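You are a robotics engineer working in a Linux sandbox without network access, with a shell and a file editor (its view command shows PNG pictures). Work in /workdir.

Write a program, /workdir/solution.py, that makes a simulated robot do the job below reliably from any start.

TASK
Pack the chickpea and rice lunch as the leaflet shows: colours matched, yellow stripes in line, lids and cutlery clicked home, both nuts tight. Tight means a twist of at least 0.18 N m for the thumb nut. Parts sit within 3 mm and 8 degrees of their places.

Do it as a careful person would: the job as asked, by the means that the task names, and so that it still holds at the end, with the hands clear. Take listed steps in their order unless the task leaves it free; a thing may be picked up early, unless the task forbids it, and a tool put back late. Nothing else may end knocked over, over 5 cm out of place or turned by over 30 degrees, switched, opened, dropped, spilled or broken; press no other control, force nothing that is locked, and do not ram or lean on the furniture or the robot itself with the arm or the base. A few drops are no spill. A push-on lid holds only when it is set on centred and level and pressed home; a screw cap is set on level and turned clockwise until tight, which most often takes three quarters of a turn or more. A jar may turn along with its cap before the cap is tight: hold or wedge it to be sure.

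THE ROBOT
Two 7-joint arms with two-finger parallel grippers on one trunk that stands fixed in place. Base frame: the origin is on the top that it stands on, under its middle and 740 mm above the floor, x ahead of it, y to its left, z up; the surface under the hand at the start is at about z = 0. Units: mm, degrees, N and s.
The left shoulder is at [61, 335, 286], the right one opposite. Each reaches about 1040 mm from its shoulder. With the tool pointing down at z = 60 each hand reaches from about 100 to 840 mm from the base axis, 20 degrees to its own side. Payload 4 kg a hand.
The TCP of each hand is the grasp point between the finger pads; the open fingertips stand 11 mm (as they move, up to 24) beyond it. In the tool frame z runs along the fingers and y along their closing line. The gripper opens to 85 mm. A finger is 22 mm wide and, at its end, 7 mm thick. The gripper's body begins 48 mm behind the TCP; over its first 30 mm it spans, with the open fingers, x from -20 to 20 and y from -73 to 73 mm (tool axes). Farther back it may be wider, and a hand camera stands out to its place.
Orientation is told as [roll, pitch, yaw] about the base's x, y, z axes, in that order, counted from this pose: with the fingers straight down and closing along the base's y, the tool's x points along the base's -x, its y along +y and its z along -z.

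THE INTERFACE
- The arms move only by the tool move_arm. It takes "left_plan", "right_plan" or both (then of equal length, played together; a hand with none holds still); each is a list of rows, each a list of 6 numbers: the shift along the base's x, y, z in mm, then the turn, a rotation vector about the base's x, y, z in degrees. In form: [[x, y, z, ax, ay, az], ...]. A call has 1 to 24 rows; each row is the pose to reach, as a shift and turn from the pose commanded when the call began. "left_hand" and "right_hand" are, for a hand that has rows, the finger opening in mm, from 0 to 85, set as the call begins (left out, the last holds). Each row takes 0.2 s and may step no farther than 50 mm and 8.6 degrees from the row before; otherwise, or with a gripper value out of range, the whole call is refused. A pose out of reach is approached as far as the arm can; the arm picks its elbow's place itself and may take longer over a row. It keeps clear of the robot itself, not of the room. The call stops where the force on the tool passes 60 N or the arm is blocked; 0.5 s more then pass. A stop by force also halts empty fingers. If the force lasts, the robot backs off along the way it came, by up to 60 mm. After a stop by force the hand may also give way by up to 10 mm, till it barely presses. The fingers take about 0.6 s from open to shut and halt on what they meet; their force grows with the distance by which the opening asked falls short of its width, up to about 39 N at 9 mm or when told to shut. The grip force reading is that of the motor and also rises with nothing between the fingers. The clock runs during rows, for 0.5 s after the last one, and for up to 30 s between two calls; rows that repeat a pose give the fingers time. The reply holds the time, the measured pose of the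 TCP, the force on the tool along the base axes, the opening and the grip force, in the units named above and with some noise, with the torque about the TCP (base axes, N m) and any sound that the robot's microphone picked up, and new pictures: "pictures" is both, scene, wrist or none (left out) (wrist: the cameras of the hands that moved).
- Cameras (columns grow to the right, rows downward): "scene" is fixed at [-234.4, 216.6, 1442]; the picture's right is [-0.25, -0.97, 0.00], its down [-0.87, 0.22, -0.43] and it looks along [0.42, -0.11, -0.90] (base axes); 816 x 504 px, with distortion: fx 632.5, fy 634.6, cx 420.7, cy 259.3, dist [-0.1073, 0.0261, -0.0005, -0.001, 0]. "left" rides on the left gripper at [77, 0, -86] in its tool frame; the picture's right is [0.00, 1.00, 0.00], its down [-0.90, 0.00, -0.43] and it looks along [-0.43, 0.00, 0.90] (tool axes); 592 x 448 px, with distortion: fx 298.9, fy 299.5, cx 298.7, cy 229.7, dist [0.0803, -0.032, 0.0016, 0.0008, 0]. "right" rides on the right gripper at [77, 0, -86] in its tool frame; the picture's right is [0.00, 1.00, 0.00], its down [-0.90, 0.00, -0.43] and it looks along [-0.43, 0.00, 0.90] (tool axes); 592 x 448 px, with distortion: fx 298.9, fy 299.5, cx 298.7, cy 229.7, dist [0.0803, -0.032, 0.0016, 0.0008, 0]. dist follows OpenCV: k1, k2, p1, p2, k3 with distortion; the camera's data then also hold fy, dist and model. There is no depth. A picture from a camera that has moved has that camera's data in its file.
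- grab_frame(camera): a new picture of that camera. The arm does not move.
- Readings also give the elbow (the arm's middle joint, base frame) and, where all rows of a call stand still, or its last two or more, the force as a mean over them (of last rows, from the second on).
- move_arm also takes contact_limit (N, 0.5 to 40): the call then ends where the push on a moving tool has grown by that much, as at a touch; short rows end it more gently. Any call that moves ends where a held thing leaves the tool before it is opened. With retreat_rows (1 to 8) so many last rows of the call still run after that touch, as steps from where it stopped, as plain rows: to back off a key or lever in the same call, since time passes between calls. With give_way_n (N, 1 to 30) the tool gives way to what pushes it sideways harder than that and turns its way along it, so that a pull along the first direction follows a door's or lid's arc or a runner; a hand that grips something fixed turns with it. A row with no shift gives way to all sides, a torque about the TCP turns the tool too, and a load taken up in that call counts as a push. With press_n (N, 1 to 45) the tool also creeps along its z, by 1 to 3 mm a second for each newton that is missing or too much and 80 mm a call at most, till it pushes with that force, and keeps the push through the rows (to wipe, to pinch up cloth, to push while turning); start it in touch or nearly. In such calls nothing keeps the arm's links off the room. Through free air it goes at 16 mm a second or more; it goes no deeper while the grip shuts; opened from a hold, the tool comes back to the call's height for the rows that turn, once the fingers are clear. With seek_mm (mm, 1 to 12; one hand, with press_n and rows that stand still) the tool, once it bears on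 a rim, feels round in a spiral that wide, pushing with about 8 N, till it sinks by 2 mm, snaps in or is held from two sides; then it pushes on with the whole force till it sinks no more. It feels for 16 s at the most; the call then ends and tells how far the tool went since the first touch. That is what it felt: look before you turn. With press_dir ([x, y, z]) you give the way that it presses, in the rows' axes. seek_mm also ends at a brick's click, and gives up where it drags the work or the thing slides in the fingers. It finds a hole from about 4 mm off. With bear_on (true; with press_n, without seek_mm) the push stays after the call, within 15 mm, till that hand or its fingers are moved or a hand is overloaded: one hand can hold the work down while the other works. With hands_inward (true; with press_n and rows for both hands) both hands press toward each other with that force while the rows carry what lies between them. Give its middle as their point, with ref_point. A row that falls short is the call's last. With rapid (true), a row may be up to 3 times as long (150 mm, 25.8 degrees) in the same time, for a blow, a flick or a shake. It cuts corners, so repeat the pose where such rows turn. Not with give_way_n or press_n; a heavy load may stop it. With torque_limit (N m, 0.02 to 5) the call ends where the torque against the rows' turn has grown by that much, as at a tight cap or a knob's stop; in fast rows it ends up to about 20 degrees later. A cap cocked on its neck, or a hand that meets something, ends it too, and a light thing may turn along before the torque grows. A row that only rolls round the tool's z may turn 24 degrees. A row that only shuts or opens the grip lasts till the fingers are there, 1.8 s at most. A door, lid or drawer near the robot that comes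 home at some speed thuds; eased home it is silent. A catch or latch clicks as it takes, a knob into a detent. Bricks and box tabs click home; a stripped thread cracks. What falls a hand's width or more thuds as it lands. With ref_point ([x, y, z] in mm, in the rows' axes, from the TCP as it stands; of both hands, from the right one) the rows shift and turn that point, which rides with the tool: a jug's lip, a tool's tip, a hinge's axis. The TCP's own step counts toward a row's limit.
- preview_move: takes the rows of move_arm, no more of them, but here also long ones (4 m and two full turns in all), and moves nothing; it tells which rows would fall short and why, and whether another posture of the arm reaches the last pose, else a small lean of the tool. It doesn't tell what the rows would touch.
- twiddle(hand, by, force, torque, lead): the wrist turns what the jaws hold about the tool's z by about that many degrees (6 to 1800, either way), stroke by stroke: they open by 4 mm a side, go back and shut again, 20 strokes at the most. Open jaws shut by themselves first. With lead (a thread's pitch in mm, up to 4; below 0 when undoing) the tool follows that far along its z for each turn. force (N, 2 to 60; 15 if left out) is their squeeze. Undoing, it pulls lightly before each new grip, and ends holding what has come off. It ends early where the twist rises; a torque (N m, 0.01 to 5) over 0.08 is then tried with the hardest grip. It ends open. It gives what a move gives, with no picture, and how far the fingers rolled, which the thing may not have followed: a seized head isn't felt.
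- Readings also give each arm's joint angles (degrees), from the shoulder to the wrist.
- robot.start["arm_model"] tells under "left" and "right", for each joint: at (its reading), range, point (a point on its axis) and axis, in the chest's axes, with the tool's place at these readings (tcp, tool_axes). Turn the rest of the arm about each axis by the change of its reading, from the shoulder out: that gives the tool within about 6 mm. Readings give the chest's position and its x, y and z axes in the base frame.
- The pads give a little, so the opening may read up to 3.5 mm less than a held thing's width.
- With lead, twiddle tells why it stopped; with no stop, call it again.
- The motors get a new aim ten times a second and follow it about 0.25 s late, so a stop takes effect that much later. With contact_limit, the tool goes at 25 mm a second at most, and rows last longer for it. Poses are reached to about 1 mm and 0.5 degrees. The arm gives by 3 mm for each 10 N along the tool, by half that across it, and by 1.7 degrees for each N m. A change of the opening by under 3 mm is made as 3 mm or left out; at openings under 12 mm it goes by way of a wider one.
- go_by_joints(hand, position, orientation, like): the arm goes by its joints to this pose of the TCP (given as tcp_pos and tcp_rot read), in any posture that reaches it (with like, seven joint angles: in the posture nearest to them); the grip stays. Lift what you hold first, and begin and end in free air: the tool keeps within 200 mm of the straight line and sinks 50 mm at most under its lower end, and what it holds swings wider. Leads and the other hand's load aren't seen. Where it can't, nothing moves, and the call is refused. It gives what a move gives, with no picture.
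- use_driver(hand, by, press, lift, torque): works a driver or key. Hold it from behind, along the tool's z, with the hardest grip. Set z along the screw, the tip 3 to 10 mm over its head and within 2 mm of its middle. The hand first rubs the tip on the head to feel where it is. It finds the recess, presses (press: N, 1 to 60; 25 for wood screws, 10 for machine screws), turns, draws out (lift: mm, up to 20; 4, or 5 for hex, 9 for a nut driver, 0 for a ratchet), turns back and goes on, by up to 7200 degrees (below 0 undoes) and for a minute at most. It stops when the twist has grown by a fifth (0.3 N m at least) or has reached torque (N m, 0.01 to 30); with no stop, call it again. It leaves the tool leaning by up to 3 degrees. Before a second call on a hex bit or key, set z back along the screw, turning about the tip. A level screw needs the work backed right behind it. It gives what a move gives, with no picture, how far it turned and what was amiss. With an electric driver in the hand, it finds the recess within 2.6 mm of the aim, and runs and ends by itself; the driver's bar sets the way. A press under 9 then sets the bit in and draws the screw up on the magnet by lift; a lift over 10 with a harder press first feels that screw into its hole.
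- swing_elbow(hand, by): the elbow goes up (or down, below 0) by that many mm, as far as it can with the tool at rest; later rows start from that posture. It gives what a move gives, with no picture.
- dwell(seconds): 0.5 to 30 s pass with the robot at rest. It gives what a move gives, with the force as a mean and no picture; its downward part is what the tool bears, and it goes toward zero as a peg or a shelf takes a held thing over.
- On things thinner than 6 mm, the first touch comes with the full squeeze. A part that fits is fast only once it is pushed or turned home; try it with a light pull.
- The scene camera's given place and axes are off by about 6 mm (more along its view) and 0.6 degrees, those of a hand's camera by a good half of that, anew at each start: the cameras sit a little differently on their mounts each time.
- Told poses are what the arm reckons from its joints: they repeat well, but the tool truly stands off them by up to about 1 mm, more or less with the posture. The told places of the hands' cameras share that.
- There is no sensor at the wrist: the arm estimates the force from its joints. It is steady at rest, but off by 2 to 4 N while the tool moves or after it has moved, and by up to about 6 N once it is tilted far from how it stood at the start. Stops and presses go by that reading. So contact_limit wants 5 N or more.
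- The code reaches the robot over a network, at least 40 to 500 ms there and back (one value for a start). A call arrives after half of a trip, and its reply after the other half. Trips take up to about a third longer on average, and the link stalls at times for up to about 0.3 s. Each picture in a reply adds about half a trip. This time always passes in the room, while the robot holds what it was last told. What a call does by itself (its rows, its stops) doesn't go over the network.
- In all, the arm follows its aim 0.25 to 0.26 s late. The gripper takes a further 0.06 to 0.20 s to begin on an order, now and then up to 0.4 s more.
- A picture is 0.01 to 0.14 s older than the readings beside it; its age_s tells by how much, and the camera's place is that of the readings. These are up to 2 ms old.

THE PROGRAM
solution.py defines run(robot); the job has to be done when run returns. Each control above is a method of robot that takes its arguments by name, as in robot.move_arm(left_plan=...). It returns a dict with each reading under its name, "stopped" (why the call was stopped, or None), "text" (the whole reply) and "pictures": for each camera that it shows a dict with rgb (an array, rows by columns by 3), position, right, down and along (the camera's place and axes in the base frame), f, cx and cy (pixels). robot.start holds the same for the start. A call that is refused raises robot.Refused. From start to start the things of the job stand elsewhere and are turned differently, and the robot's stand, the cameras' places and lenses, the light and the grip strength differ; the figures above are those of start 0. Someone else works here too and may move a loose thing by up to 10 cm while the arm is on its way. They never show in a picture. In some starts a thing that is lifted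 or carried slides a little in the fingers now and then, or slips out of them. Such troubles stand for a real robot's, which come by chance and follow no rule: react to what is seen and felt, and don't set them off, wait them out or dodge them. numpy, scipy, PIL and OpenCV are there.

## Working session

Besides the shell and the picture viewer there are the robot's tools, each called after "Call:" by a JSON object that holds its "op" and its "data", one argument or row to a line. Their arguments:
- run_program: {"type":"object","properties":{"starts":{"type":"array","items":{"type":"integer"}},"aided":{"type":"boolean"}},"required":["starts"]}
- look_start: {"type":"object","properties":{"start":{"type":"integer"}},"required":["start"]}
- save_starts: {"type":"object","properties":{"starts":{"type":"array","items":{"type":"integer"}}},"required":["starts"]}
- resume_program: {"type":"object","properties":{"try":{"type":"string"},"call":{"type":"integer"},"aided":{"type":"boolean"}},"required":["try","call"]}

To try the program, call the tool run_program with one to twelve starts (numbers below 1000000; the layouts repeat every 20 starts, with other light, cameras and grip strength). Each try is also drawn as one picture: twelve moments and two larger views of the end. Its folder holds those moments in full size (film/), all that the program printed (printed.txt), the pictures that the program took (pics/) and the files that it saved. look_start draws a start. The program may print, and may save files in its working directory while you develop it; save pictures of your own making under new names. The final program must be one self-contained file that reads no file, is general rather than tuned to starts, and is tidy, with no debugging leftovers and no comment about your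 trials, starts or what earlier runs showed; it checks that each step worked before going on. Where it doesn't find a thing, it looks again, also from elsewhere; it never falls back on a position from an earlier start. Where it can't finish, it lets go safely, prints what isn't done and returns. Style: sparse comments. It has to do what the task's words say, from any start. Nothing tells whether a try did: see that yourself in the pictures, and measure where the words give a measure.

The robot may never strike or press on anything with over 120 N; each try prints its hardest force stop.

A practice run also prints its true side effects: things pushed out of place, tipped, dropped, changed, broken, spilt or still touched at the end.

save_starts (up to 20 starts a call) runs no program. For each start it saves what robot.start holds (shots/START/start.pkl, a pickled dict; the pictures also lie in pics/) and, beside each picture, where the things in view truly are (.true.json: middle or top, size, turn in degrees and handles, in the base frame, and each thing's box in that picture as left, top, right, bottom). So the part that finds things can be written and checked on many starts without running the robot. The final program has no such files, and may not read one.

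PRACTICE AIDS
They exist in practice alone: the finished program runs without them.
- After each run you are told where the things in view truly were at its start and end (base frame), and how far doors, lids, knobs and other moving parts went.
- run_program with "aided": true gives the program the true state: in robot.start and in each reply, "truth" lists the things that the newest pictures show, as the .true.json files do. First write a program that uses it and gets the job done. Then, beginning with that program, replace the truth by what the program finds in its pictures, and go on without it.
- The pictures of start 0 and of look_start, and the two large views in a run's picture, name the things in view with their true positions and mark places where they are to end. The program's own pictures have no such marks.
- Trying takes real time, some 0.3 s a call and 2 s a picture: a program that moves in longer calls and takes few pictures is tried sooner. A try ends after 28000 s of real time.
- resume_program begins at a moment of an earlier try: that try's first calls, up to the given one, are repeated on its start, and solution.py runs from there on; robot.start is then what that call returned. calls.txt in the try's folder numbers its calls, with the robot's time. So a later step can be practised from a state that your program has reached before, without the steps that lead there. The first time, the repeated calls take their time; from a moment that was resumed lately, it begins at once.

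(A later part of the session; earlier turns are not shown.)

Call:
{"op": "run_program", "data": {
  "starts": [3,4]
}}

```text
start 3: the program ran to its end; ended at 204 s after 1821 calls; force stops 0; side effects: none; picture: runs/024_start3/film.png
truly, at the start (base frame, mm): deep lunch tier middle [473.0, 160.0, 70.0], turned -90.0 degrees; rice tub middle [277.0, 572.0, 29.0], turned -121.0 degrees; chickpea tub middle [181.0, 373.0, 28.0], turned 54.0 degrees; shallow lunch tier middle [556.0, 509.0, 28.0], turned 171.0 degrees; cilantro pot middle [226.0, -156.0, 21.0], turned -174.0 degrees; lemon pot middle [383.0, 187.0, 21.0], turned 0.0 degrees; yogurt pot middle [344.0, -267.0, 21.0], turned -176.0 degrees; chili pot middle [182.0, 175.0, 19.0], turned -3.0 degrees; lunch box cover middle [475.0, -140.0, 24.0], turned -90.0 degrees; rice tub lid middle [305.0, 285.0, 12.0], turned -92.0 degrees; chickpea tub lid middle [305.0, 373.0, 12.0], turned -92.0 degrees; green pot cap middle [249.0, 29.0, 12.0], turned -173.0 degrees; yellow pot cap middle [184.0, -272.0, 9.0], turned -82.0 degrees; blue pot cap middle [318.0, -81.0, 12.0], turned 118.0 degrees; orange pot cap middle [187.0, -80.0, 11.0], turned 74.0 degrees; lunch spoon middle [259.0, 163.0, 12.0], turned 90.0 degrees
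truly, at the end (base frame, mm): deep lunch tier middle [473.0, 160.0, 70.0], turned -90.0 degrees; rice tub middle [277.0, 572.0, 29.0], turned -121.0 degrees; chickpea tub middle [181.0, 373.0, 28.0], turned 54.0 degrees; shallow lunch tier middle [556.0, 509.0, 28.0], turned 171.0 degrees; cilantro pot middle [226.0, -156.0, 21.0], turned -174.0 degrees; lemon pot middle [383.0, 187.0, 21.0], turned 0.0 degrees; yogurt pot middle [344.0, -267.0, 21.0], turned -176.0 degrees; chili pot middle [182.0, 175.0, 19.0], turned -3.0 degrees; lunch box cover middle [475.0, -140.0, 24.0], turned -90.0 degrees; rice tub lid middle [305.0, 285.0, 12.0], turned -92.0 degrees; chickpea tub lid middle [305.0, 373.0, 12.0], turned -92.0 degrees; green pot cap middle [249.0, 29.0, 12.0], turned -173.0 degrees; yellow pot cap middle [184.0, -272.0, 9.0], turned -82.0 degrees; blue pot cap middle [318.0, -81.0, 12.0], turned 118.0 degrees; orange pot cap middle [187.0, -80.0, 11.0], turned 74.0 degrees; lunch spoon middle [259.0, 163.0, 12.0], turned 90.0 degrees
left 0 [127.0, -478.1, 674.0] [-63.2, 22.2, 37.9, 68.9, -13.6, 93.2, 38.4]
left 1 [127.0, -478.1, 674.0] [-63.2, 22.2, 37.9, 68.9, -13.6, 93.2, 38.4]
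right 0 [161.1, 485.1, 664.0] [-54.3, 25.3, 54.8, 69.4, -20.6, 95.0, 44.3]
right 1 [161.1, 485.1, 664.0] [-54.3, 25.3, 54.8, 69.4, -20.6, 95.0, 44.3]

start 4: the program ran to its end; ended at 287 s after 1821 calls; force stops 0; side effects: none; picture: runs/024_start4/film.png
truly, at the start (base frame, mm): deep lunch tier middle [464.0, 151.0, 70.0], turned -89.0 degrees; rice tub middle [300.0, 574.0, 29.0], turned 36.0 degrees; chickpea tub middle [351.0, 459.0, 29.0], turned 86.0 degrees; shallow lunch tier middle [497.0, 420.0, 28.0], turned -101.0 degrees; cilantro pot middle [344.0, -186.0, 21.0], turned 10.0 degrees; lemon pot middle [389.0, -39.0, 21.0], turned -71.0 degrees; yogurt pot middle [335.0, -103.0, 21.0], turned 116.0 degrees; chili pot middle [192.0, -18.0, 21.0], turned -4.0 degrees; lunch box cover middle [466.0, -212.0, 24.0], turned -97.0 degrees; rice tub lid middle [187.0, 306.0, 12.0], turned -35.0 degrees; chickpea tub lid middle [327.0, 327.0, 12.0], turned -129.0 degrees; green pot cap middle [182.0, -171.0, 11.0], turned -45.0 degrees; yellow pot cap middle [276.0, -302.0, 10.0], turned 75.0 degrees; blue pot cap middle [254.0, -86.0, 12.0], turned -89.0 degrees; orange pot cap middle [180.0, 54.0, 11.0], turned 70.0 degrees; lunch spoon middle [213.0, 155.0, 12.0], turned -31.0 degrees
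truly, at the end (base frame, mm): deep lunch tier middle [464.0, 151.0, 70.0], turned -89.0 degrees; rice tub middle [300.0, 574.0, 29.0], turned 36.0 degrees; chickpea tub middle [351.0, 459.0, 29.0], turned 86.0 degrees; shallow lunch tier middle [497.0, 420.0, 28.0], turned -101.0 degrees; cilantro pot middle [344.0, -186.0, 21.0], turned 10.0 degrees; lemon pot middle [389.0, -39.0, 21.0], turned -71.0 degrees; yogurt pot middle [335.0, -103.0, 21.0], turned 116.0 degrees; chili pot middle [192.0, -18.0, 21.0], turned -4.0 degrees; lunch box cover middle [466.0, -212.0, 24.0], turned -97.0 degrees; rice tub lid middle [187.0, 306.0, 12.0], turned -35.0 degrees; chickpea tub lid middle [327.0, 327.0, 12.0], turned -129.0 degrees; green pot cap middle [182.0, -171.0, 11.0], turned -45.0 degrees; yellow pot cap middle [276.0, -302.0, 10.0], turned 75.0 degrees; blue pot cap middle [254.0, -86.0, 12.0], turned -89.0 degrees; orange pot cap middle [180.0, 54.0, 11.0], turned 70.0 degrees; lunch spoon middle [213.0, 155.0, 12.0], turned -31.0 degrees
left 0 [128.0, -478.1, 673.8] [-63.1, 22.2, 38.0, 69.0, -13.6, 93.0, 38.1]
left 1 [128.0, -478.1, 673.8] [-63.1, 22.2, 38.0, 69.0, -13.6, 93.0, 38.1]
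right 0 [161.9, 483.8, 664.0] [-54.1, 25.3, 55.1, 69.3, -20.6, 95.0, 44.6]
right 1 [161.9, 483.8, 664.0] [-54.1, 25.3, 55.1, 69.3, -20.6, 95.0, 44.6]
```

```bash
cd /workdir; ls; wc -l src/*.py; cat build.py; python3 build.py x_log; wc -l solution.py
```

```text
base.py
build.py
cs.py
ex1.py
hs.py
hs2.py
lg.sh
lib.py
mkresume.py
mont.py
mount0.pkl
mount0b.pkl
pics
runs
sfm.py
shape.py
shape2.py
shots
sm.sh
solution.py
src
start0
sv.py
t1.py
t10.py
t11.py
t12.py
t13.py
t14.py
t15.py
t2.py
t3.py
t4.py
t5.py
t6.py
t7.py
t8.py
t9.py
th.py
tl.py
tm.py
v
   226 src/arm.py
   161 src/find.py
   198 src/geo.py
    10 src/head.py
   436 src/job.py
   186 src/look.py
    89 src/parts.py
   116 src/plan.py
   239 src/vis.py
    13 src/x_fault.py
    53 src/x_log.py
    59 src/x_mech.py
    22 src/x_nut.py
    26 src/x_reach.py
    16 src/x_resume.py
    13 src/x_survey.py
  1863 total
import sys,os,re
ORDER=['head','geo','parts','vis','find','arm','plan','look','job']
def source(extra=()):
    return '\n\n'.join(open(f'/workdir/src/{n}.py').read() for n in list(ORDER)+list(extra) if os.path.exists(f'/workdir/src/{n}.py'))
if __name__=='__main__':
    s=source(sys.argv[1:])
    if not sys.argv[1:]: s=re.sub(r'(?m)^ *note\(.*\n','',s)
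    compile(s,'solution.py','exec')
    open('/workdir/solution.py','w').write(s)
1732 solution.py
```

```bash
cd /workdir; cat src/head.py src/geo.py src/parts.py src/arm.py
```

```text
"""Packs the chickpea and rice lunch box in the order of its leaflet."""
import copy
from contextlib import contextmanager, suppress
from functools import lru_cache
from itertools import product

import cv2
import numpy as np
from numpy.linalg import inv
from scipy.spatial.transform import Rotation
# ---------------------------------------------------------------- geometry

def shift(x=0.0, y=0.0, z=0.0):
    T = np.eye(4)
    T[:3, 3] = x, y, z
    return T


def twist(move=(0, 0, 0), degrees=(0, 0, 0)):
    T = shift(*move)
    T[:3, :3] = cv2.Rodrigues(np.radians(np.asarray(degrees, float)))[0]
    return T


def turn(x=0.0, y=0.0, z=0.0):
    return twist(degrees=(x, y, z))


def apply(T, points):
    return np.asarray(points, float) @ T[:3, :3].T + T[:3, 3]


def rotvec(T):
    return Rotation.from_matrix(T[:3, :3]).as_rotvec(degrees=True)


def wrap(degrees, period=360.0):
    return (degrees + period / 2) % period - period / 2


def yaw_of(T):
    """Heading of a frame, read from its y axis."""
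    return np.degrees(np.arctan2(-T[0, 1], T[1, 1]))


def tilt_of(T):
    return np.degrees(np.arccos(np.clip(T[2, 2], -1, 1)))


def distance(A, B):
    return np.linalg.norm(A[:3, 3] - B[:3, 3])


def angle(A, B):
    return np.linalg.norm(rotvec(A @ inv(B)))


def levelled(T, z=None):
    return shift(T[0, 3], T[1, 3], T[2, 3] if z is None else z) @ turn(z=yaw_of(T))


def rounded(length, width, radius):
    corners = []
    for k, (sx, sy) in enumerate(((1, 1), (-1, 1), (-1, -1), (1, -1))):
        a = np.radians(np.linspace(90 * k, 90 * k + 90, 13))
        corners.append(np.c_[sx * (length / 2 - radius) + radius * np.cos(a),
                             sy * (width / 2 - radius) + radius * np.sin(a)])
    return np.vstack(corners)


def oval(length, width=None):
    a = np.radians(np.arange(0, 360, 6))
    return np.c_[length / 2 * np.cos(a), (width or length) / 2 * np.sin(a)]


FACETS = np.c_[np.cos(np.radians(np.arange(0, 360, 15))), np.sin(np.radians(np.arange(0, 360, 15)))]


class Solid:
    """A convex outline drawn out along z; with a wall it is an open cup. Without a colour it shows no edges."""

    def __init__(self, outline, low, high, colour=None, at=None, wall=0.0, floor=0.0, hole=False):
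        self.outline = np.asarray(outline, float)
        self.low, self.high, self.colour = low, high, colour
        self.wall, self.floor, self.hole = wall, floor, hole
        self.at = np.eye(4) if at is None else at
        self.reach = (self.outline @ FACETS.T).max(0)
        self.middle = apply(self.at, np.r_[self.outline.mean(0), (low + high) / 2])
        self.radius = np.hypot(np.linalg.norm(self.outline - self.outline.mean(0), axis=1).max(), (high - low) / 2)
        sides = np.roll(self.outline, -1, 0) - self.outline
        length = np.linalg.norm(sides, axis=1)
        ends = np.cumsum(length)
        count = int(np.clip(ends[-1] / 3, 12, 120))
        along = (np.arange(count) + 0.5) * ends[-1] / count
        k = np.searchsorted(ends, along)
        self.tangents = sides[k] / length[k, None]
        self.points = self.outline[k] + self.tangents * (along - ends[k] + length[k])[:, None]
        self.normals = np.c_[self.tangents[:, 1], -self.tangents[:, 0]]

    def clearance(self, pose, points):
        """Distance of the points from the solid, negative inside."""
        p = apply(inv(pose @ self.at), points)
        side = (p[:, :2] @ FACETS.T - self.reach).max(1)
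        rise = np.maximum(p[:, 2] - self.high, self.low - p[:, 2])
        outer = np.hypot(np.maximum(side, 0), np.maximum(rise, 0)) + np.minimum(np.maximum(side, rise), 0)
        if self.wall:
            outer = np.maximum(outer, np.minimum(-side - self.wall, p[:, 2] - self.low - self.floor))
        return outer

    def hides(self, pose, points, eye, grow=0.0):
        """Which of the points the solid hides from the eye."""
        back = inv(pose @ self.at)
        p = apply(back, points)
        d = apply(back, eye) - p
        rate = d[:, :2] @ FACETS.T
        rate[np.abs(rate) < 1e-9] = 1e-9
        room = self.reach - p[:, :2] @ FACETS.T
        dz = np.where(np.abs(d[:, 2]) < 1e-9, 1e-9, d[:, 2])
        t0, t1 = (self.low - grow - p[:, 2]) / dz, (self.high + grow - p[:, 2]) / dz
        first = np.maximum(np.minimum(t0, t1), 0.6 / np.linalg.norm(d, axis=1))
        last = np.minimum(np.maximum(t0, t1), 1)

        def span(offset):
            t = (room + offset) / rate
            return (np.maximum(first, np.where(rate < 0, t, -1).max(1)),
                    np.minimum(last, np.where(rate > 0, t, 2).min(1)))

        a, b = span(grow)
        if not self.wall:
            return b > a
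        c, e = span(-self.wall - grow)
        sunk = np.minimum(p[:, 2] + a * dz, p[:, 2] + b * dz) < self.low + self.floor - 0.5
        return (b > a) & ((c > a + 1e-6) | (e < b - 1e-6) | sunk)

    def skin(self, step=8.0):
        rim = self.points[::max(1, int(step / 3))]
        levels = np.linspace(self.low, self.high, int(np.ceil((self.high - self.low) / step)) + 1)
        return apply(self.at, np.vstack([np.c_[rim, np.full(len(rim), z)] for z in levels]))

    def edges(self, eye):
        """Edge points that face the eye, with their tangents, outward directions and kinds."""
        eye = apply(inv(self.at), eye)
        sight = eye[:2] - self.points
        lean = (sight * self.normals).sum(1) / np.hypot(np.linalg.norm(sight, axis=1), eye[2] - self.high)
        pixel = np.linalg.norm(eye) / 300
        depth = lean * (self.high - self.low) / pixel
        found = []

        def add(keep, z, kind, inset=0.0, sign=1):
            zero = np.zeros(keep.sum())
            found.append((np.c_[(self.points - inset * self.normals)[keep], zero + z],
                          np.c_[self.tangents[keep], zero], sign * np.c_[self.normals[keep], zero], zero + kind))

        if self.hole:
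            add(np.ones(len(lean), bool), self.high, CREASE, sign=-1)
        else:
            add(lean <= 0, self.high, OUTLINE)
            add(lean > 0, self.low, FOOT)
            if not self.wall or self.wall > 2 * pixel:
                add(depth > 3, self.high, CREASE)
            if self.wall > 2 * pixel:
                add(lean < -0.05, self.high, CREASE, self.wall, -1)
            if self.wall:
                add((lean > 0) & (depth + self.wall / pixel > 1.5), self.high, LIP, self.wall, -1)
            ray = self.outline - eye[:2]
            aim = ray.mean(0)
            if self.high - self.low > 8 and np.linalg.norm(aim) > 1 and (eye[:2] @ FACETS.T > self.reach + 2).any():
                bearing = np.arctan2(aim[0] * ray[:, 1] - aim[1] * ray[:, 0], ray @ aim)
                z = np.arange(self.low + 2.5, self.high - 2, 3.0)
                for k, sign in ((bearing.argmax(), 1), (bearing.argmin(), -1)):
                    out = sign * np.array([-ray[k, 1], ray[k, 0], 0]) / np.linalg.norm(ray[k])
                    found.append((np.c_[np.tile(self.outline[k], (len(z), 1)), z], np.tile([0, 0, 1.0], (len(z), 1)),
                                  np.tile(out, (len(z), 1)), np.full(len(z), OUTLINE)))
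        points, tangents, outward, kinds = (np.concatenate(f) for f in zip(*found))
        R = self.at[:3, :3]
        return apply(self.at, points), tangents @ R.T, outward @ R.T, kinds.astype(int)


OUTLINE, FOOT, CREASE, LIP = range(4)


def block(x0, x1, y0, y1, z0, z1, colour=None, radius=0.3):
    return Solid(rounded(x1 - x0, y1 - y0, radius), z0, z1, colour, shift((x0 + x1) / 2, (y0 + y1) / 2))


def fingertip(gap):
    """How far the fingertips stand beyond the TCP."""
    return np.sqrt(57.5 ** 2 - (gap / 2 - 5.7) ** 2) - 33


@lru_cache(None)
def gripper(gap):
    """The hand's solids in the tool frame; the pads come first."""
    tip, half = fingertip(gap), gap / 2

    def side(profile, width):
        upright = np.array([[0, 0, 1, 0], [1, 0, 0, 0], [0, 1, 0, 0], [0, 0, 0, 1.0]])
        return [Solid(profile, -width / 2, width / 2, at=flip @ upright) for flip in (np.eye(4), turn(z=180))]

    return (side([(half, tip - 38), (half + 8, tip - 38), (half + 7, tip), (half, tip)], 22)
            + side([(half + 5, tip - 50), (half + 14, tip - 50), (half + 12, tip - 22), (half + 7, tip - 10),
                    (half + 5, tip - 10)], 16)
            + side([(half + 2, tip - 52), (half + 28, tip - 58), (half + 31, tip - 50), (half + 13, tip - 32),
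                    (half + 2, tip - 38)], 28)
            + side([(8, -84), (68, -92), (half + 31, tip - 52), (half + 2, tip - 42)], 28)
            + side([(7, -84), (20, -90), (half + 14, tip - 47), (half + 2, tip - 40)], 40)
            + [block(-22, 22, -40, 40, -90, -62), Solid(oval(78), -150, -76), Solid(oval(94), -330, -145),
               block(35, 106, -26, 26, -128, -66)])
# ---------------------------------------------------------------- the parts (origin: middle of the underside)

MAT = 6.0
ROD, ROD_TOP = 106.0, 128.0
DEEP, SHALLOW, FLOOR, PLATE, EAR = 62.0, 44.0, 4.0, 5.0, 8.0
FRAMES = {'white': -42.0, 'red': 42.0}
RINGS = {'orange': (45.0, 26.0), 'blue': (-45.0, 26.0), 'yellow': (45.0, -26.0), 'green': (-45.0, -26.0)}
CLIPS = {'black': 36.0, 'white': -36.0}
CUTLERY = ('fork', 'spoon')
CONTENTS = {'red tub': ('red', 'orange'), 'white tub': ('grain',), 'orange pot': ('orange', 'red'),
            'blue pot': ('blue', 'cream'), 'yellow pot': ('yellow', 'cream')}


def shapes(kind, colour):
    body = rounded(186, 116, 7)
    ends = [shift(-ROD), shift(ROD)]

    def ears(height):
        return [Solid(oval(size), 0, height, 'teal', at, hole=size < 10) for size in (21.4, 7.7) for at in ends]

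    if kind == 'rods':
        return [Solid(oval(5.4), 114, ROD_TOP - 0.3, 'steel', at) for at in ends]
    if kind == 'deep':
        return ([Solid(body, 0, DEEP, 'teal', wall=2.4, floor=FLOOR)]
                + [Solid(rounded(61, 106, 1), FLOOR, 10, c, shift(x), wall=3.4) for c, x in FRAMES.items()]
                + [Solid(rounded(25, 24.5, 6), 0, 10, 'teal', at) for at in ends]
                + [Solid(oval(5.4), 10, 114, None, at) for at in ends] + shapes('rods', 'steel'))
    if kind == 'shallow':
        return ([Solid(body, 0, SHALLOW, 'teal', wall=2.4, floor=FLOOR)] + ears(9.5)
                + [Solid(oval(45.4), FLOOR, 10, c, shift(*at), wall=2.8) for c, at in RINGS.items()])
    if kind == 'cover':
        return ([Solid(body, 0, PLATE - 0.3, 'teal')] + ears(EAR)
                + [block(-44.4, 44.4, -6, 6, 26, 35, 'teal', 2), block(-43, -33, -6, 6, 5, 26), block(33, 43, -6, 6, 5, 26)]
                + [block(-12, 12, -58.4, -49, 5.2, 5.6, 'yellow')]
                + [block(x - 5, x + 5, y + dy - 1.3, y + dy + 1.3, PLATE, 13.5, c)
                   for c, y in CLIPS.items() for x in (-55, 8) for dy in (-9, 9)])
    if kind == 'tub':
        return [Solid(rounded(52, 98, 4), 0, 46, colour, wall=1.4, floor=38)]
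    if kind == 'lid':
        return [Solid(rounded(57.3, 103.3, 1), 0, 12, colour)]
    if kind == 'pot':
        return [Solid(oval(38), 0, 30, colour, wall=1.2, floor=25)]
    if kind == 'cap':
        return [Solid(oval(42.6), 0, 12, colour)]
    if kind == 'nut':
        at = np.eye(4)
        return [Solid(oval(size), 4.5, 15.7, colour, at, hole=size < 10) for size in (26.5, 6.7)] + [Solid(oval(14), 0, 4.5)]
    if kind == 'spoon':
        return [block(-65, 23, -7, 7, 6.5, 10, colour, 2), block(-64, 23, -6, 6, 0, 6),
                Solid(oval(44.5, 31), 9.5, 11, colour, shift(43.5))]
    return [block(-65, 22, -6.7, 6.7, 1.5, 10, colour, 2),
            Solid([(20, -6), (34, -11.5), (65, -11.5), (65, 11.5), (34, 11.5), (20, 6)], 2, 5, colour)]


class Part:
    def __init__(self, kind, colour):
        self.kind, self.colour = kind, colour
        self.name = kind if colour == 'teal' or kind in ('nut', *CUTLERY) else f'{colour} {kind}'
        self.solids = shapes(kind, colour)
        self.height = self.solids[0].high
        self.period = {'tub': 180, 'lid': 180, 'pot': 0, 'cap': 0, 'nut': 0}.get(kind, 360)
        self.looks = CONTENTS.get(self.name, (colour,))
        self.skin = np.vstack([s.skin() for s in self.solids if not s.hole and s.high - s.low > 1])
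        self.radius = np.linalg.norm(self.skin[:, :2], axis=1).max()
        self.pose = self.last = None

    def lose(self, pose):
        self.pose, self.last = None, pose


class Assembly:
    """Parts that stand together, in the frame of the first."""

    def __init__(self, parts):
        self.colour, self.looks, self.height = parts[0].colour, parts[0].looks, parts[0].height
        self.solids = []
        for part in parts:
            frames = {id(s.at): inv(parts[0].pose) @ part.pose @ s.at for s in part.solids}
            for solid in part.solids:
                self.solids.append(copy.copy(solid))
                self.solids[-1].at = frames[id(solid.at)]
                self.solids[-1].middle = apply(inv(parts[0].pose) @ part.pose, solid.middle)


def kit():
    return ([Part(kind, 'teal') for kind in ('deep', 'shallow', 'cover')]
            + [Part(kind, colour) for kind in ('lid', 'tub') for colour in FRAMES]
            + [Part(kind, colour) for kind in ('cap', 'pot') for colour in RINGS]
            + [Part('spoon', 'white'), Part('fork', 'black'), Part('nut', 'black'), Part('nut', 'black')])
# ---------------------------------------------------------------- the arms

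DOWN = np.diag([-1.0, 1, -1, 1])
WRIST, NEAR, FAR, APART = 310.0, 260.0, 712.0, 178.0


class Trouble(Exception):
    """A step did not go as planned."""


class Blocked(Trouble):
    """An arm met something on its way."""


def tool(x, y, z, yaw, pitch=0.0):
    return shift(x, y, z) @ turn(z=yaw) @ turn(y=pitch) @ DOWN


def raised(pose, by):
    return shift(z=by) @ pose


def between(A, B, share):
    step = twist(degrees=share * rotvec(B @ inv(A))) @ A
    step[:3, 3] = A[:3, 3] + share * (B[:3, 3] - A[:3, 3])
    return step


def paced(poses, step=42.0, swing=7.5):
    """Rows along a path that start and end softly."""
    cost = np.cumsum([0] + [max(distance(A, B) / step, angle(A, B) / swing, 1e-6) for A, B in zip(poses, poses[1:])])
    count = int(np.ceil(1.4 * cost[-1]))
    time = np.arange(1, count + 1) / count
    places = np.interp(cost[-1] * (time - 0.4 * np.sin(2 * np.pi * time) / (2 * np.pi)), cost, np.arange(len(poses)))
    starts = np.minimum(places.astype(int), len(poses) - 2)
    return [between(poses[k], poses[k + 1], p - k) for k, p in zip(starts, places)]


class Hand:
    """One arm: the pose last commanded, its camera's mount and what it holds."""

    def __init__(self, robot, side):
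        self.robot, self.side = robot, side
        self.sign = 1 if side == 'left' else -1
        self.shoulder = np.array([61, 335 * self.sign, 286.0])
        parks = [tool(x, y * self.sign, 380, 180 + 60 * self.sign) for x, y in ((90, 790), (420, 640))]
        eye = robot.start['pictures']['scene']['position']
        self.park = parks[int(np.linalg.norm(raised(parks[0], 150)[:3, 3] - eye) < 330)]
        self.mount = np.zeros(6)
        self.mat = np.array([0.18, 0.32, 4.8])
        self.load = self.hold = self.seen = None
        self.heard = False
        self.take(robot.start, moved=True)

    def take(self, reply, moved=False):
        self.reply = reply
        self.pose = shift(*self.read('tcp_pos'))
        self.pose[:3, :3] = Rotation.from_euler('xyz', self.read('tcp_rot'), degrees=True).as_matrix() @ DOWN[:3, :3]
        if moved:
            self.aim = self.pose

    def read(self, name):
        return self.reply[f'{self.side}_{name}']

    def polar(self, pose):
        """The wrist's distance and bearing from the shoulder, the TCP's height, the hand's roll and its lean."""
        out = apply(pose, (0, 0, -WRIST)) - self.shoulder
        bearing, yaw = np.degrees(np.arctan2(out[1], out[0])), yaw_of(pose)
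        return np.r_[np.hypot(*out[:2]), bearing, pose[2, 3], (yaw - bearing) % 360, rotvec(turn(z=-yaw) @ pose @ DOWN)]

    def from_polar(self, polar):
        """The pose with these figures, drawn into reach."""
        radius, bearing, z, roll = polar[:4]
        pose = turn(z=bearing + roll) @ twist(degrees=polar[4:]) @ DOWN
        back = -WRIST * pose[:3, 2]
        rise = z + back[2] - self.shoulder[2]
        radius = np.clip(radius, np.sqrt(max(NEAR ** 2 - rise ** 2, 170 ** 2)), np.sqrt(FAR ** 2 - rise ** 2))
        out = np.array([np.cos(np.radians(bearing)), np.sin(np.radians(bearing))])
        pose[:3, 3] = *(self.shoulder[:2] + radius * out - back[:2]), z
        while radius > 400 and self.berth(pose) < APART:
            radius, pose[:2, 3] = radius - 4, pose[:2, 3] - 4 * out
        return pose

    def berth(self, pose):
        """The wrist's distance from the other upper arm when that is parked."""
        upper = np.array([0.16, -0.34 * self.sign, 0.93])
        out = apply(pose, (0, 0, -WRIST)) - self.shoulder * (1, -1, 1)
        return np.linalg.norm(out - max(out @ upper, 0) * upper)

    def wound(self):
        """The hand's roll, counted on past a full turn."""
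        rough = 180 - self.sign * self.read('joint angles')[6]
        return rough + wrap(self.polar(self.aim)[3] - rough)

    def strain(self, pose):
        """How awkward a pose is for the arm; infinite out of its reach."""
        span = np.linalg.norm(apply(pose, (0, 0, -WRIST)) - self.shoulder)
        roll = abs(self.polar(pose)[3] - 180)
        berth = self.berth(pose)
        if not NEAR <= span <= FAR or roll > 160 or berth < APART:
            return np.inf
        return (2 * ramp(span, 370, NEAR) ** 2 + ramp(span, 660, FAR) + 2 * ramp(roll, 120, 160) ** 2
                + 2 * ramp(berth, APART + 40, APART))

    def ease(self, pose):
        """The strain of reaching straight down to the place of this pose."""
        x, y, z = pose[:3, 3]
        return self.strain(tool(x, y, z + 20, self.polar(tool(x, y, z, 0))[1] + 180))

    def route(self, goal, clear):
        """Round the shoulder to the goal, no higher than it takes for each pose to be clear."""
        a, b = self.polar(self.aim), self.polar(goal)
        count = int(np.ceil(np.max(np.abs(b - a) / (20, 2.5, np.inf, 8, 4, 4, 4)) + 1e-6))
        line = np.linspace(a, b, count + 1)
        for polar in line:
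            polar[2] = min(a[2], b[2])
            while polar[2] < 370 and not clear(self.from_polar(polar)):
                polar[2] += 12
        z = np.maximum(line[:, 2], np.r_[a[2], np.zeros(count - 1), b[2]])
        steps = np.abs(np.arange(count + 1)[:, None] - np.arange(count + 1))
        z = (z - 25 * np.maximum(steps - 1, 0)).max(1)
        line[:, 2] = np.minimum(np.maximum.accumulate(z), np.maximum.accumulate(z[::-1])[::-1])
        if count == 1 and all(clear(pose) for pose in (self.aim, goal)):
            return [self.aim, goal]
        return [self.aim, *(self.from_polar(polar) for polar in line), goal]

    def reaches(self, path):
        picks = np.unique(np.linspace(1, len(path) - 1, 24).round().astype(int))
        return 'short' not in self.robot.preview_move(**{f'{self.side}_plan': self.rows([path[k] for k in picks])})['text']

    def raise_elbow(self):
        """Swings the elbow back up if it has strayed to a side."""
        line = apply(self.pose, (0, 0, -WRIST)) - self.shoulder
        line /= np.linalg.norm(line)
        out = self.read('elbow') - self.shoulder
        out -= (out @ line) * line
        sag = np.linalg.norm(out) * np.hypot(*line[:2]) - out[2]
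        if sag > 0.12 * np.linalg.norm(out):
            self.take(self.robot.swing_elbow(hand=self.side, by=float(max(sag, 10))))

    def rows(self, poses):
        rows, last = [], np.zeros(3)
        for pose in poses:
            spin = rotvec(pose @ inv(self.aim))
            last = min((spin, spin * (1 - 360 / (np.linalg.norm(spin) + 1e-9)) if spin.any() else spin),
                       key=lambda s: np.linalg.norm(s - last))
            rows.append([float(v) for v in np.r_[pose[:3, 3] - self.aim[:3, 3], last]])
        return rows

    def play(self, poses, opening=None, look=False, **options):
        """Runs through the poses; tells why the arm stopped early, if it did."""
        if opening is not None:
            options[f'{self.side}_hand'] = float(np.clip(opening, 0, 85))
        self.heard = False
        for k in range(0, len(poses), 24):
            if look and k + 24 >= len(poses):
                options['pictures'] = 'wrist'
            line = [self.aim] + poses[k:k + 24]
            self.take(self.robot.move_arm(**{f'{self.side}_plan': self.rows(line[1:])}, **options))
            self.aim = line[-1]
            self.heard |= 'snap' in self.reply['text'] or 'click' in self.reply['text']
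            if self.load and self.read('finger_gap') < GRIPS[self.load.kind][0] / 2:
                part, self.load, self.aim = self.load, None, self.pose
                part.lose(self.pose @ self.hold)
                raise Trouble(f'the {part.name} slipped out of the fingers')
            if self.reply['stopped']:
                line = [between(A, B, share) for A, B in zip(line, line[1:]) for share in np.linspace(0, 1, 21)]
                self.aim = min(line, key=lambda p: distance(p, self.pose))
                return self.reply['stopped']
        return None

    def follow(self, path, opening=None, look=False, step=42.0):
        """Moves through free air."""
        poses = paced(path, step)
        stopped = self.play(poses + poses[-1:] * (2 * look), opening, look)
        if stopped or distance(self.pose, self.aim) > 7 or angle(self.pose, self.aim) > 3:
            self.aim = self.pose
            raise Blocked(f'the {self.side} arm did not get through')
        if look:
            self.aim = between(self.aim, self.pose, 0.5 if distance(self.aim, self.pose) < 1.5 else 0.9)
            return self.view()

    def go(self, goal, opening=None, look=False, step=42.0):
        return self.follow([self.aim, goal], opening, look, step)

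    def feel(self, goal, limit, step=2.0):
        """Goes straight towards the goal until the push grows by the limit; tells whether it did."""
        count = int(np.ceil(distance(self.aim, goal) / step + 0.01))
        return bool(self.play([between(self.aim, goal, (k + 1) / count) for k in range(count)], contact_limit=limit))

    def roll(self, degrees, step=22.0, **options):
        """Rolls the hand about its own axis, clockwise as seen from above."""
        count = int(abs(degrees) / step) + 1
        stopped = self.play([self.aim @ turn(z=degrees * (k + 1) / count) for k in range(count)], **options)
        if stopped:
            self.aim = self.pose
        return stopped

    def slid(self, change, sunk):
        """The hold after the load has shifted and turned between the pads."""
        pads = shift(z=fingertip(GRIPS[self.load.kind][0]) - 8)
        return shift(z=sunk) @ pads @ twist(change[:3], change[3:]) @ inv(pads) @ self.hold

    def fit_load(self, view, spread, stages, sunk=0):
        """The hold that suits the view best, and its support."""
        camera = inv(view.pose) @ view.tool
        change, support, _ = align(lambda x: [Sighting(view, self.load, view.tool @ self.slid(x, sunk))],
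                                   lambda x: [camera @ self.slid(x, sunk)], spread, stages)
        return self.slid(change, sunk), support

    def view(self):
        self.seen = View(self.reply['pictures'][self.side], self.pose[:3, 3], self.read('finger_gap'), self.mount, self.mat)
        self.mat = self.seen.mat
        return self.seen

    def unwind(self):
        """Takes up the posture with the elbow high and every joint far from its limits."""
        if self.aim[2, 3] < 360:
            polar = self.polar(self.aim)
            polar[2] = 370
            self.play(paced([self.aim, self.from_polar(polar)]))
        pose = tool(330, 335 * self.sign + 70, 350, 90 * self.sign)
        self.take(self.robot.go_by_joints(hand=self.side, position=[float(v) for v in pose[:3, 3]],
                                          orientation=[0, 0, 90 * self.sign],
                                          like=[-14, 0, 0, 100, 0, 80, 90 + 14 * self.sign]))
        self.aim = pose
```

```bash
cd /workdir; cat src/plan.py src/look.py
```

```text
# ---------------------------------------------------------------- grips and free room

# kind: width between the pads, height of the fingertips, spots (x, y), headings of the hand
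GRIPS = {'tub': (52.0, 27.0, [(0, y) for y in (0, 10, -10, 21, -21)], (90, -90)),
         'lid': (57.3, 2.0, [(0, y) for y in (0, 10, -10, 21, -21)], (90, -90)),
         'shallow': (2.8, 20.0, [(x, y) for x in (0, 20, -20) for y in (56.8, -56.8)], (0, 180)),
         'cover': (12.2, 20.0, [(0, 0)], (0, 180)),
         'pot': (38.0, 12.0, [(0, 0)], range(0, 360, 15)),
         'cap': (43.6, 2.0, [(0, 0)], range(0, 360, 15)),
         'nut': (26.9, 3.0, [(0, 0)], range(0, 360, 15)),
         'fork': (14.2, 1.8, [(-23, 0)], (0, 180)),
         'spoon': (14.2, 1.8, [(-23, 0)], (0, 180))}


def grips(part):
    """Poses of the tool in the part's frame, each with its cost. A leaning hand takes low parts with its lower corner."""
    width, height, spots, headings = GRIPS[part.kind]
    for pitch in (0, 10, -10, 20, -20, 30, -30, 40, -40):
        lean = pitch * (height < 10)
        lift, back = 5 * np.sin(np.radians(abs(lean))), shift(6 * np.sign(lean), 0, -fingertip(width))
        for x, y in spots:
            off = np.hypot(x - spots[0][0], abs(y) - abs(spots[0][1]))
            for yaw in headings:
                yield abs(pitch) / 10 + off / 20, tool(x, y, height + lift, yaw, pitch) @ back


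@lru_cache(None)
def hand_skin(gap):
    return np.vstack([solid.skin(12) for solid in gripper(gap)])


class Seat:
    """A place on a packed part. The entry is the height over it at which a load first meets the guide."""

    def __init__(self, host, at, entry, guide=None):
        self.host, self.at, self.entry, self.guide = host, at, entry, guide or host

    @property
    def pose(self):
        return self.host.pose @ self.at


class Scene:
    """Where everything is thought to be."""

    def __init__(self):
        self.parts = kit()
        self.deep, self.shallow, self.cover = self.parts[:3]
        self.rods = Part('rods', 'steel')
        self.ground = None
        self.fixtures = [(Solid(oval(104), 0, 345), shift(60, y)) for y in (-332, 332)]
        self.packed = [self.deep]

    def seats(self, part):
        """The places that the leaflet allows for the part."""
        kind, colour = part.kind, part.colour
        if kind == 'tub':
            bases = [(self.deep, shift(FRAMES[colour], 0, FLOOR), 6)]
        elif kind == 'pot':
            bases = [(self.shallow, shift(*RINGS[colour], FLOOR), 6)]
        elif kind in ('lid', 'cap'):
            bases = [(p, shift(z=p.height - 8), 8) for p in self.parts if p.colour == colour and p.kind in ('tub', 'pot')]
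        elif kind in CUTLERY:
            bases = [(self.cover, shift(0, CLIPS[colour], PLATE), 8.5)]
        else:
            z = {'shallow': DEEP, 'cover': DEEP + SHALLOW, 'nut': DEEP + SHALLOW + EAR}[kind]
            spots = [shift(x, 0, z) for x in ((-ROD, ROD) if kind == 'nut' else (0,))]
            bases = [(self.deep, at, ROD_TOP - z, self.rods) for at in spots
                     if not any(p.kind == kind and distance(p.pose, self.deep.pose @ at) < 50 for p in self.packed)]
        turns = {0: range(0, 360, 15), 180: (0, 180), 360: (0,)}[part.period]
        return [Seat(host, at @ turn(z=yaw), *rest) for host, at, *rest in bases if host in self.packed for yaw in turns]

    def loose(self):
        return [p for p in self.parts if p not in self.packed]

    def standing(self, but=None):
        return [p for p in self.parts if p.pose is not None and p is not but]

    def obstacles(self, but=None, near=None, reach=200.0):
        return [(s, p.pose) for p in self.standing(but) if near is None or distance(p.pose, near) < reach + p.radius
                for s in p.solids if s.radius > 12]

    def room(self, pose, gap, but=None):
        """The hand's least distance from the things and the leaflet, and its body's from the mat."""
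        skin = hand_skin(round(gap))
        least = min(50.0, apply(pose, skin[skin[:, 2] < -10])[:, 2].min() - MAT)
        points = [apply(p.pose, p.skin) for p in self.standing(but) if distance(p.pose, pose) < 260 + p.radius]
        if points:
            points = apply(inv(pose), np.vstack(points))
            for solid in gripper(round(gap)):
                near = points[np.linalg.norm(points - solid.middle, axis=1) < solid.radius + least]
                least = min(least, solid.clearance(np.eye(4), near).min(initial=least))
        for solid, at in self.fixtures:
            least = min(least, solid.clearance(at, apply(pose, skin)).min())
        return least

    def headroom(self, pose, gap):
        """The hand's height over the mat or the table."""
        points = apply(pose, hand_skin(round(gap)))
        return (points[:, 2] - self.ground.level(points)).min()

    def passes(self, hand, pose, margin=18.0):
        """Whether the hand and its load keep this far above the things and off the leaflet."""
        if self.ground is None:
            return pose[2, 3] > 320
        points = apply(pose, hand_skin(round(GRIPS[hand.load.kind][0] if hand.load else 85))[::3])
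        if hand.load:
            points = np.vstack([points, apply(pose @ hand.hold, hand.load.skin[::3])])
        if points[:, 2].min() < 62:
            return False
        for part in self.standing(hand.load):
            low = points[points[:, 2] < part.pose[2, 3] + part.skin[:, 2].max() + margin]
            local = apply(inv(part.pose), low)[:, :2]
            if (np.abs(local) < np.abs(part.skin[:, :2]).max(0) + margin).all(1).any():
                return False
        return all(s.clearance(at, points).min() > 10 for s, at in self.fixtures)
# ---------------------------------------------------------------- getting about and looking

SURVEY = {'left': [(330, 580), (540, 450), (300, 350), (300, 120), (540, 200)],
          'right': [(300, -260), (540, -180), (520, 50), (300, -40)]}
SEATED = (0.8, 0.8, 0.01, 0.01, 0.01, 0.7)


class Looker(Scene):
    """Keeps the scene true to the pictures. One hand works at a time; the other is parked."""

    def __init__(self, robot):
        super().__init__()
        self.robot = robot
        self.hands = [Hand(robot, 'left'), Hand(robot, 'right')]
        self.busy = None
        self.surveys = 0
        self.box_moved = False

    def travel(self, hand, goal, opening=None, look=False):
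        """Goes to the goal over everything that stands in the way."""
        if self.busy not in (None, hand):
            self.travel(self.busy, self.busy.park)
        self.busy = hand
        if abs(hand.wound() - 180) > 172:
            hand.roll(hand.wound() - np.clip(hand.wound(), 40, 320))
        hand.raise_elbow()
        path = hand.route(goal, lambda pose: self.passes(hand, pose))
        if not hand.reaches(path):
            raise Trouble(f'the {hand.side} arm cannot get there')
        return hand.follow(path, opening, look)

    def viewpoint(self, hand, pose, up, back=0.0):
        """The nearest pose above the given one that is within reach and clear of things."""
        polar = hand.polar(raised(pose, up) @ shift(x=-back))
        polar[3] = np.clip(polar[3], 20, 340)
        changes = sorted(((out, rise) for out in (0, -30, 30, -60, 60, -90) for rise in range(0, 200, 12)),
                         key=lambda c: 2 * abs(c[0]) + c[1])
        for out, rise in changes:
            pose = hand.from_polar(polar + (out, 0, rise, 0, 0, 0, 0))
            if hand.berth(pose) > APART + 16 and self.passes(hand, pose):
                return pose
        raise Trouble('there is no room to look from')

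    def look_round(self, hand, pose, stations):
        """Views of a spot from several rolls of the hand and heights."""
        bearing = hand.polar(levelled(pose) @ DOWN)[1]
        return [self.travel(hand, self.viewpoint(hand, tool(*pose[:2, 3], 0, bearing + roll), height), 85, look=True)
                for roll, height in stations]

    def nearest(self, pose):
        """The hand that looks at the spot most easily."""
        return min(self.hands, key=lambda h: abs(np.hypot(*(pose[:2, 3] - h.shoulder[:2])) - 440) + 120 * (h is not self.busy))

    def survey(self):
        """Views of the whole table, each time from other places."""
        dx, dy, swing = ((0, 0, 0), (-45, 60, 30), (30, -60, -30))[self.surveys % 3]
        self.surveys += 1
        return [self.travel(hand, hand.from_polar(hand.polar(tool(x + dx, y + dy, 330, (90 + swing) * hand.sign))), 85, look=True)
                for hand in self.hands for x, y in SURVEY[hand.side]]

    def take_stock(self):
        for hand in self.hands[::-1]:
            hand.unwind()
            hand.follow(hand.route(hand.park, lambda pose: self.passes(hand, pose)), 85)
        views = self.survey()
        self.ground = Ground(Chart(views))
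        self.fixtures += self.ground.leaflet
        self.gather(self.ground.chart)
        while any(p.pose is None for p in self.parts) and self.surveys < 3:
            views += self.survey()
            self.gather(Chart(views))
        for hand, part in ((self.hands[1], self.cover), (self.hands[0], self.deep)):
            if not any(self.calibrate(hand, part) for _ in range(3)):
                raise Trouble(f'the {hand.side} camera gave no clear views of the {part.name}')
        self.review(views, [p for p in self.standing() if p not in (self.deep, self.cover)])

    def gather(self, chart):
        """Searches for the missing parts on the table, the big ones first."""
        for group in (self.parts[:3], self.parts[3:], self.parts):
            search(chart, [p for p in group if p.pose is None], self.standing(), self.ground.behind)

    def review(self, views, parts):
        """Measures those of the parts that the views show, and forgets those that are gone."""
        for part in parts:
            obstacles = self.obstacles(part, part.pose)
            best = best_views(views, part, part.pose, obstacles)
            if shown(best[0], part, part.pose, obstacles) > 0.7:
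                pose, support = fit(part, best, part.pose, FLAT if part.colour == 'teal' else FREE, (3, 1.5), obstacles)
                part.pose = pose
                if support < 0.3:
                    note('gone', part.name, pose, support)
                    part.lose(pose)

    def calibrate(self, hand, part):
        """Finds how the camera truly sits on the hand, from views of a part all round."""
        if part.pose is None:
            self.locate(part)
        views = self.look_round(hand, part.pose, ((320, 196), (230, 136), (140, 196), (50, 136)))
        guess, obstacles = levelled(part.pose, MAT), self.obstacles(part, part.pose)

        def pose(x):
            hand.mount[:] = x[6:]
            return guess @ twist(x[:3], x[3:6])

        x, support, _ = align(lambda x: [Sighting(v, part, pose(x), obstacles) for v in views],
                              lambda x: [inv(inv(pose(x)) @ v.pose) for v in views],
                              (8, 8, 0.01, 0.02, 0.02, 3, 4, 4, 4, 0.5, 0.5, 0.5), (8, 5, 3, 1.5, 1, 1))
        part.pose = pose(x)
        note('mount', hand.side, x, support, part.pose)
        if support < 0.5:
            hand.mount[:] = 0
            part.lose(guess)
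        return support >= 0.5

    def locate(self, part):
        """Looks for a part round the place where it was last, then in and on the box, then all over the table."""
        views = []
        if part.last is not None:
            views = self.look_round(self.nearest(part.last), part.last, ((110, 270), (250, 270)))
            self.pick_out(part, views)
        if part.pose is None:
            self.pick_out(part, views + self.survey())
        note('located', part.name, part.pose)
        if part.pose is None:
            raise Trouble(f'the {part.name} is nowhere to be seen')

    def pick_out(self, part, views):
        chart = Chart(views)
        self.review(views, [p for p in self.loose() if p.pose is not None])
        self.gather(chart)
        if part.pose is None and self.deep.pose is not None:
            tier = max((p for p in self.packed if p.colour == 'teal'), key=lambda p: p.pose[2, 3])
            levels = {round(p.pose[2, 3] + (FLOOR if p.kind in ('deep', 'shallow') else p.height))
                      for p in self.packed if p.pose[2, 3] >= tier.pose[2, 3]}
            levels |= {round(self.seats(part)[0].pose[2, 3])}
            search(chart, [part], self.packed, ~chart.footprint(self.deep, self.deep.pose, 25), levels)

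    def measure(self, part, views, obstacles):
        """The pose of a loose part. Away from the mat's edge it takes good evidence to think it leaning."""
        def best(guesses, spread):
            return max((fit(part, views, guess, spread, (6, 3, 1.5, 1), obstacles) for guess in guesses), key=lambda f: f[1])

        on_mat = self.ground.mat[self.ground.chart.footprint(part, part.pose, 8)].all()
        flat = best([levelled(part.pose, z) @ turn(z=yaw) for z in ((MAT,) if on_mat else (MAT, 0))
                     for yaw in ((0, 180) if part.kind in CUTLERY else (0,))], FLAT)
        free = best([part.pose, flat[0]], FREE)
        note('measure', part.name, *free, *flat, on_mat)
        return flat if flat[1] > free[1] - (0.15 if on_mat else 0.02) else free

    def move_box(self, pose):
        change = pose @ inv(self.deep.pose)
        for part in self.packed:
            part.pose = change @ part.pose

    def measure_box(self, views):
        """Fits everything that is packed so far as one body; tells whether it is still there."""
        near = [(p.solids[0], p.pose) for p in self.loose() if p.pose is not None and distance(p.pose, self.deep.pose) < 250]
        pose, support = fit(Assembly(self.packed), views, levelled(self.deep.pose, MAT), (3, 3, 0.01, 0.01, 0.01, 2),
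                            (4, 2, 1), near)
        note('box', pose, inv(self.deep.pose) @ pose, support)
        if support > 0.3:
            self.move_box(pose)
        return support > 0.3

    def measure_seat(self, views, seat):
        """Fits just the shape that guides the load into its seat."""
        others = [(s, p.pose) for p in self.packed if p is not seat.guide for s in p.solids if s.colour != 'steel']
        pose, support = fit(seat.guide, views, seat.host.pose, SEATED, (2, 1, 1), others)
        note('guide', seat.guide.name, inv(seat.host.pose) @ pose, support)
        if support > 0.4:
            seat.host.pose = pose

    def find_box(self):
        """Looks for the box after it has been moved."""
        hand = self.nearest(self.deep.pose)
        views = self.look_round(hand, self.deep.pose, ((110, 330), (250, 330)))
        chart, box = Chart(views), Assembly(self.packed)
        guesses = [guess @ turn(z=180 * (guess[:3, 0] @ self.deep.pose[:3, 0] < 0))
                   for _, guess in chart.candidates(self.deep, self.ground.behind)]
        pose, support = max((fit(box, views, guess, FLAT, (10, 6, 3, 1.5)) for guess in [self.deep.pose] + guesses),
                            key=lambda result: result[1])
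        note('find box', pose, support)
        if support < 0.3:
            raise Trouble('the box is nowhere to be seen')
        self.move_box(levelled(pose, MAT))
        self.box_moved = False
```

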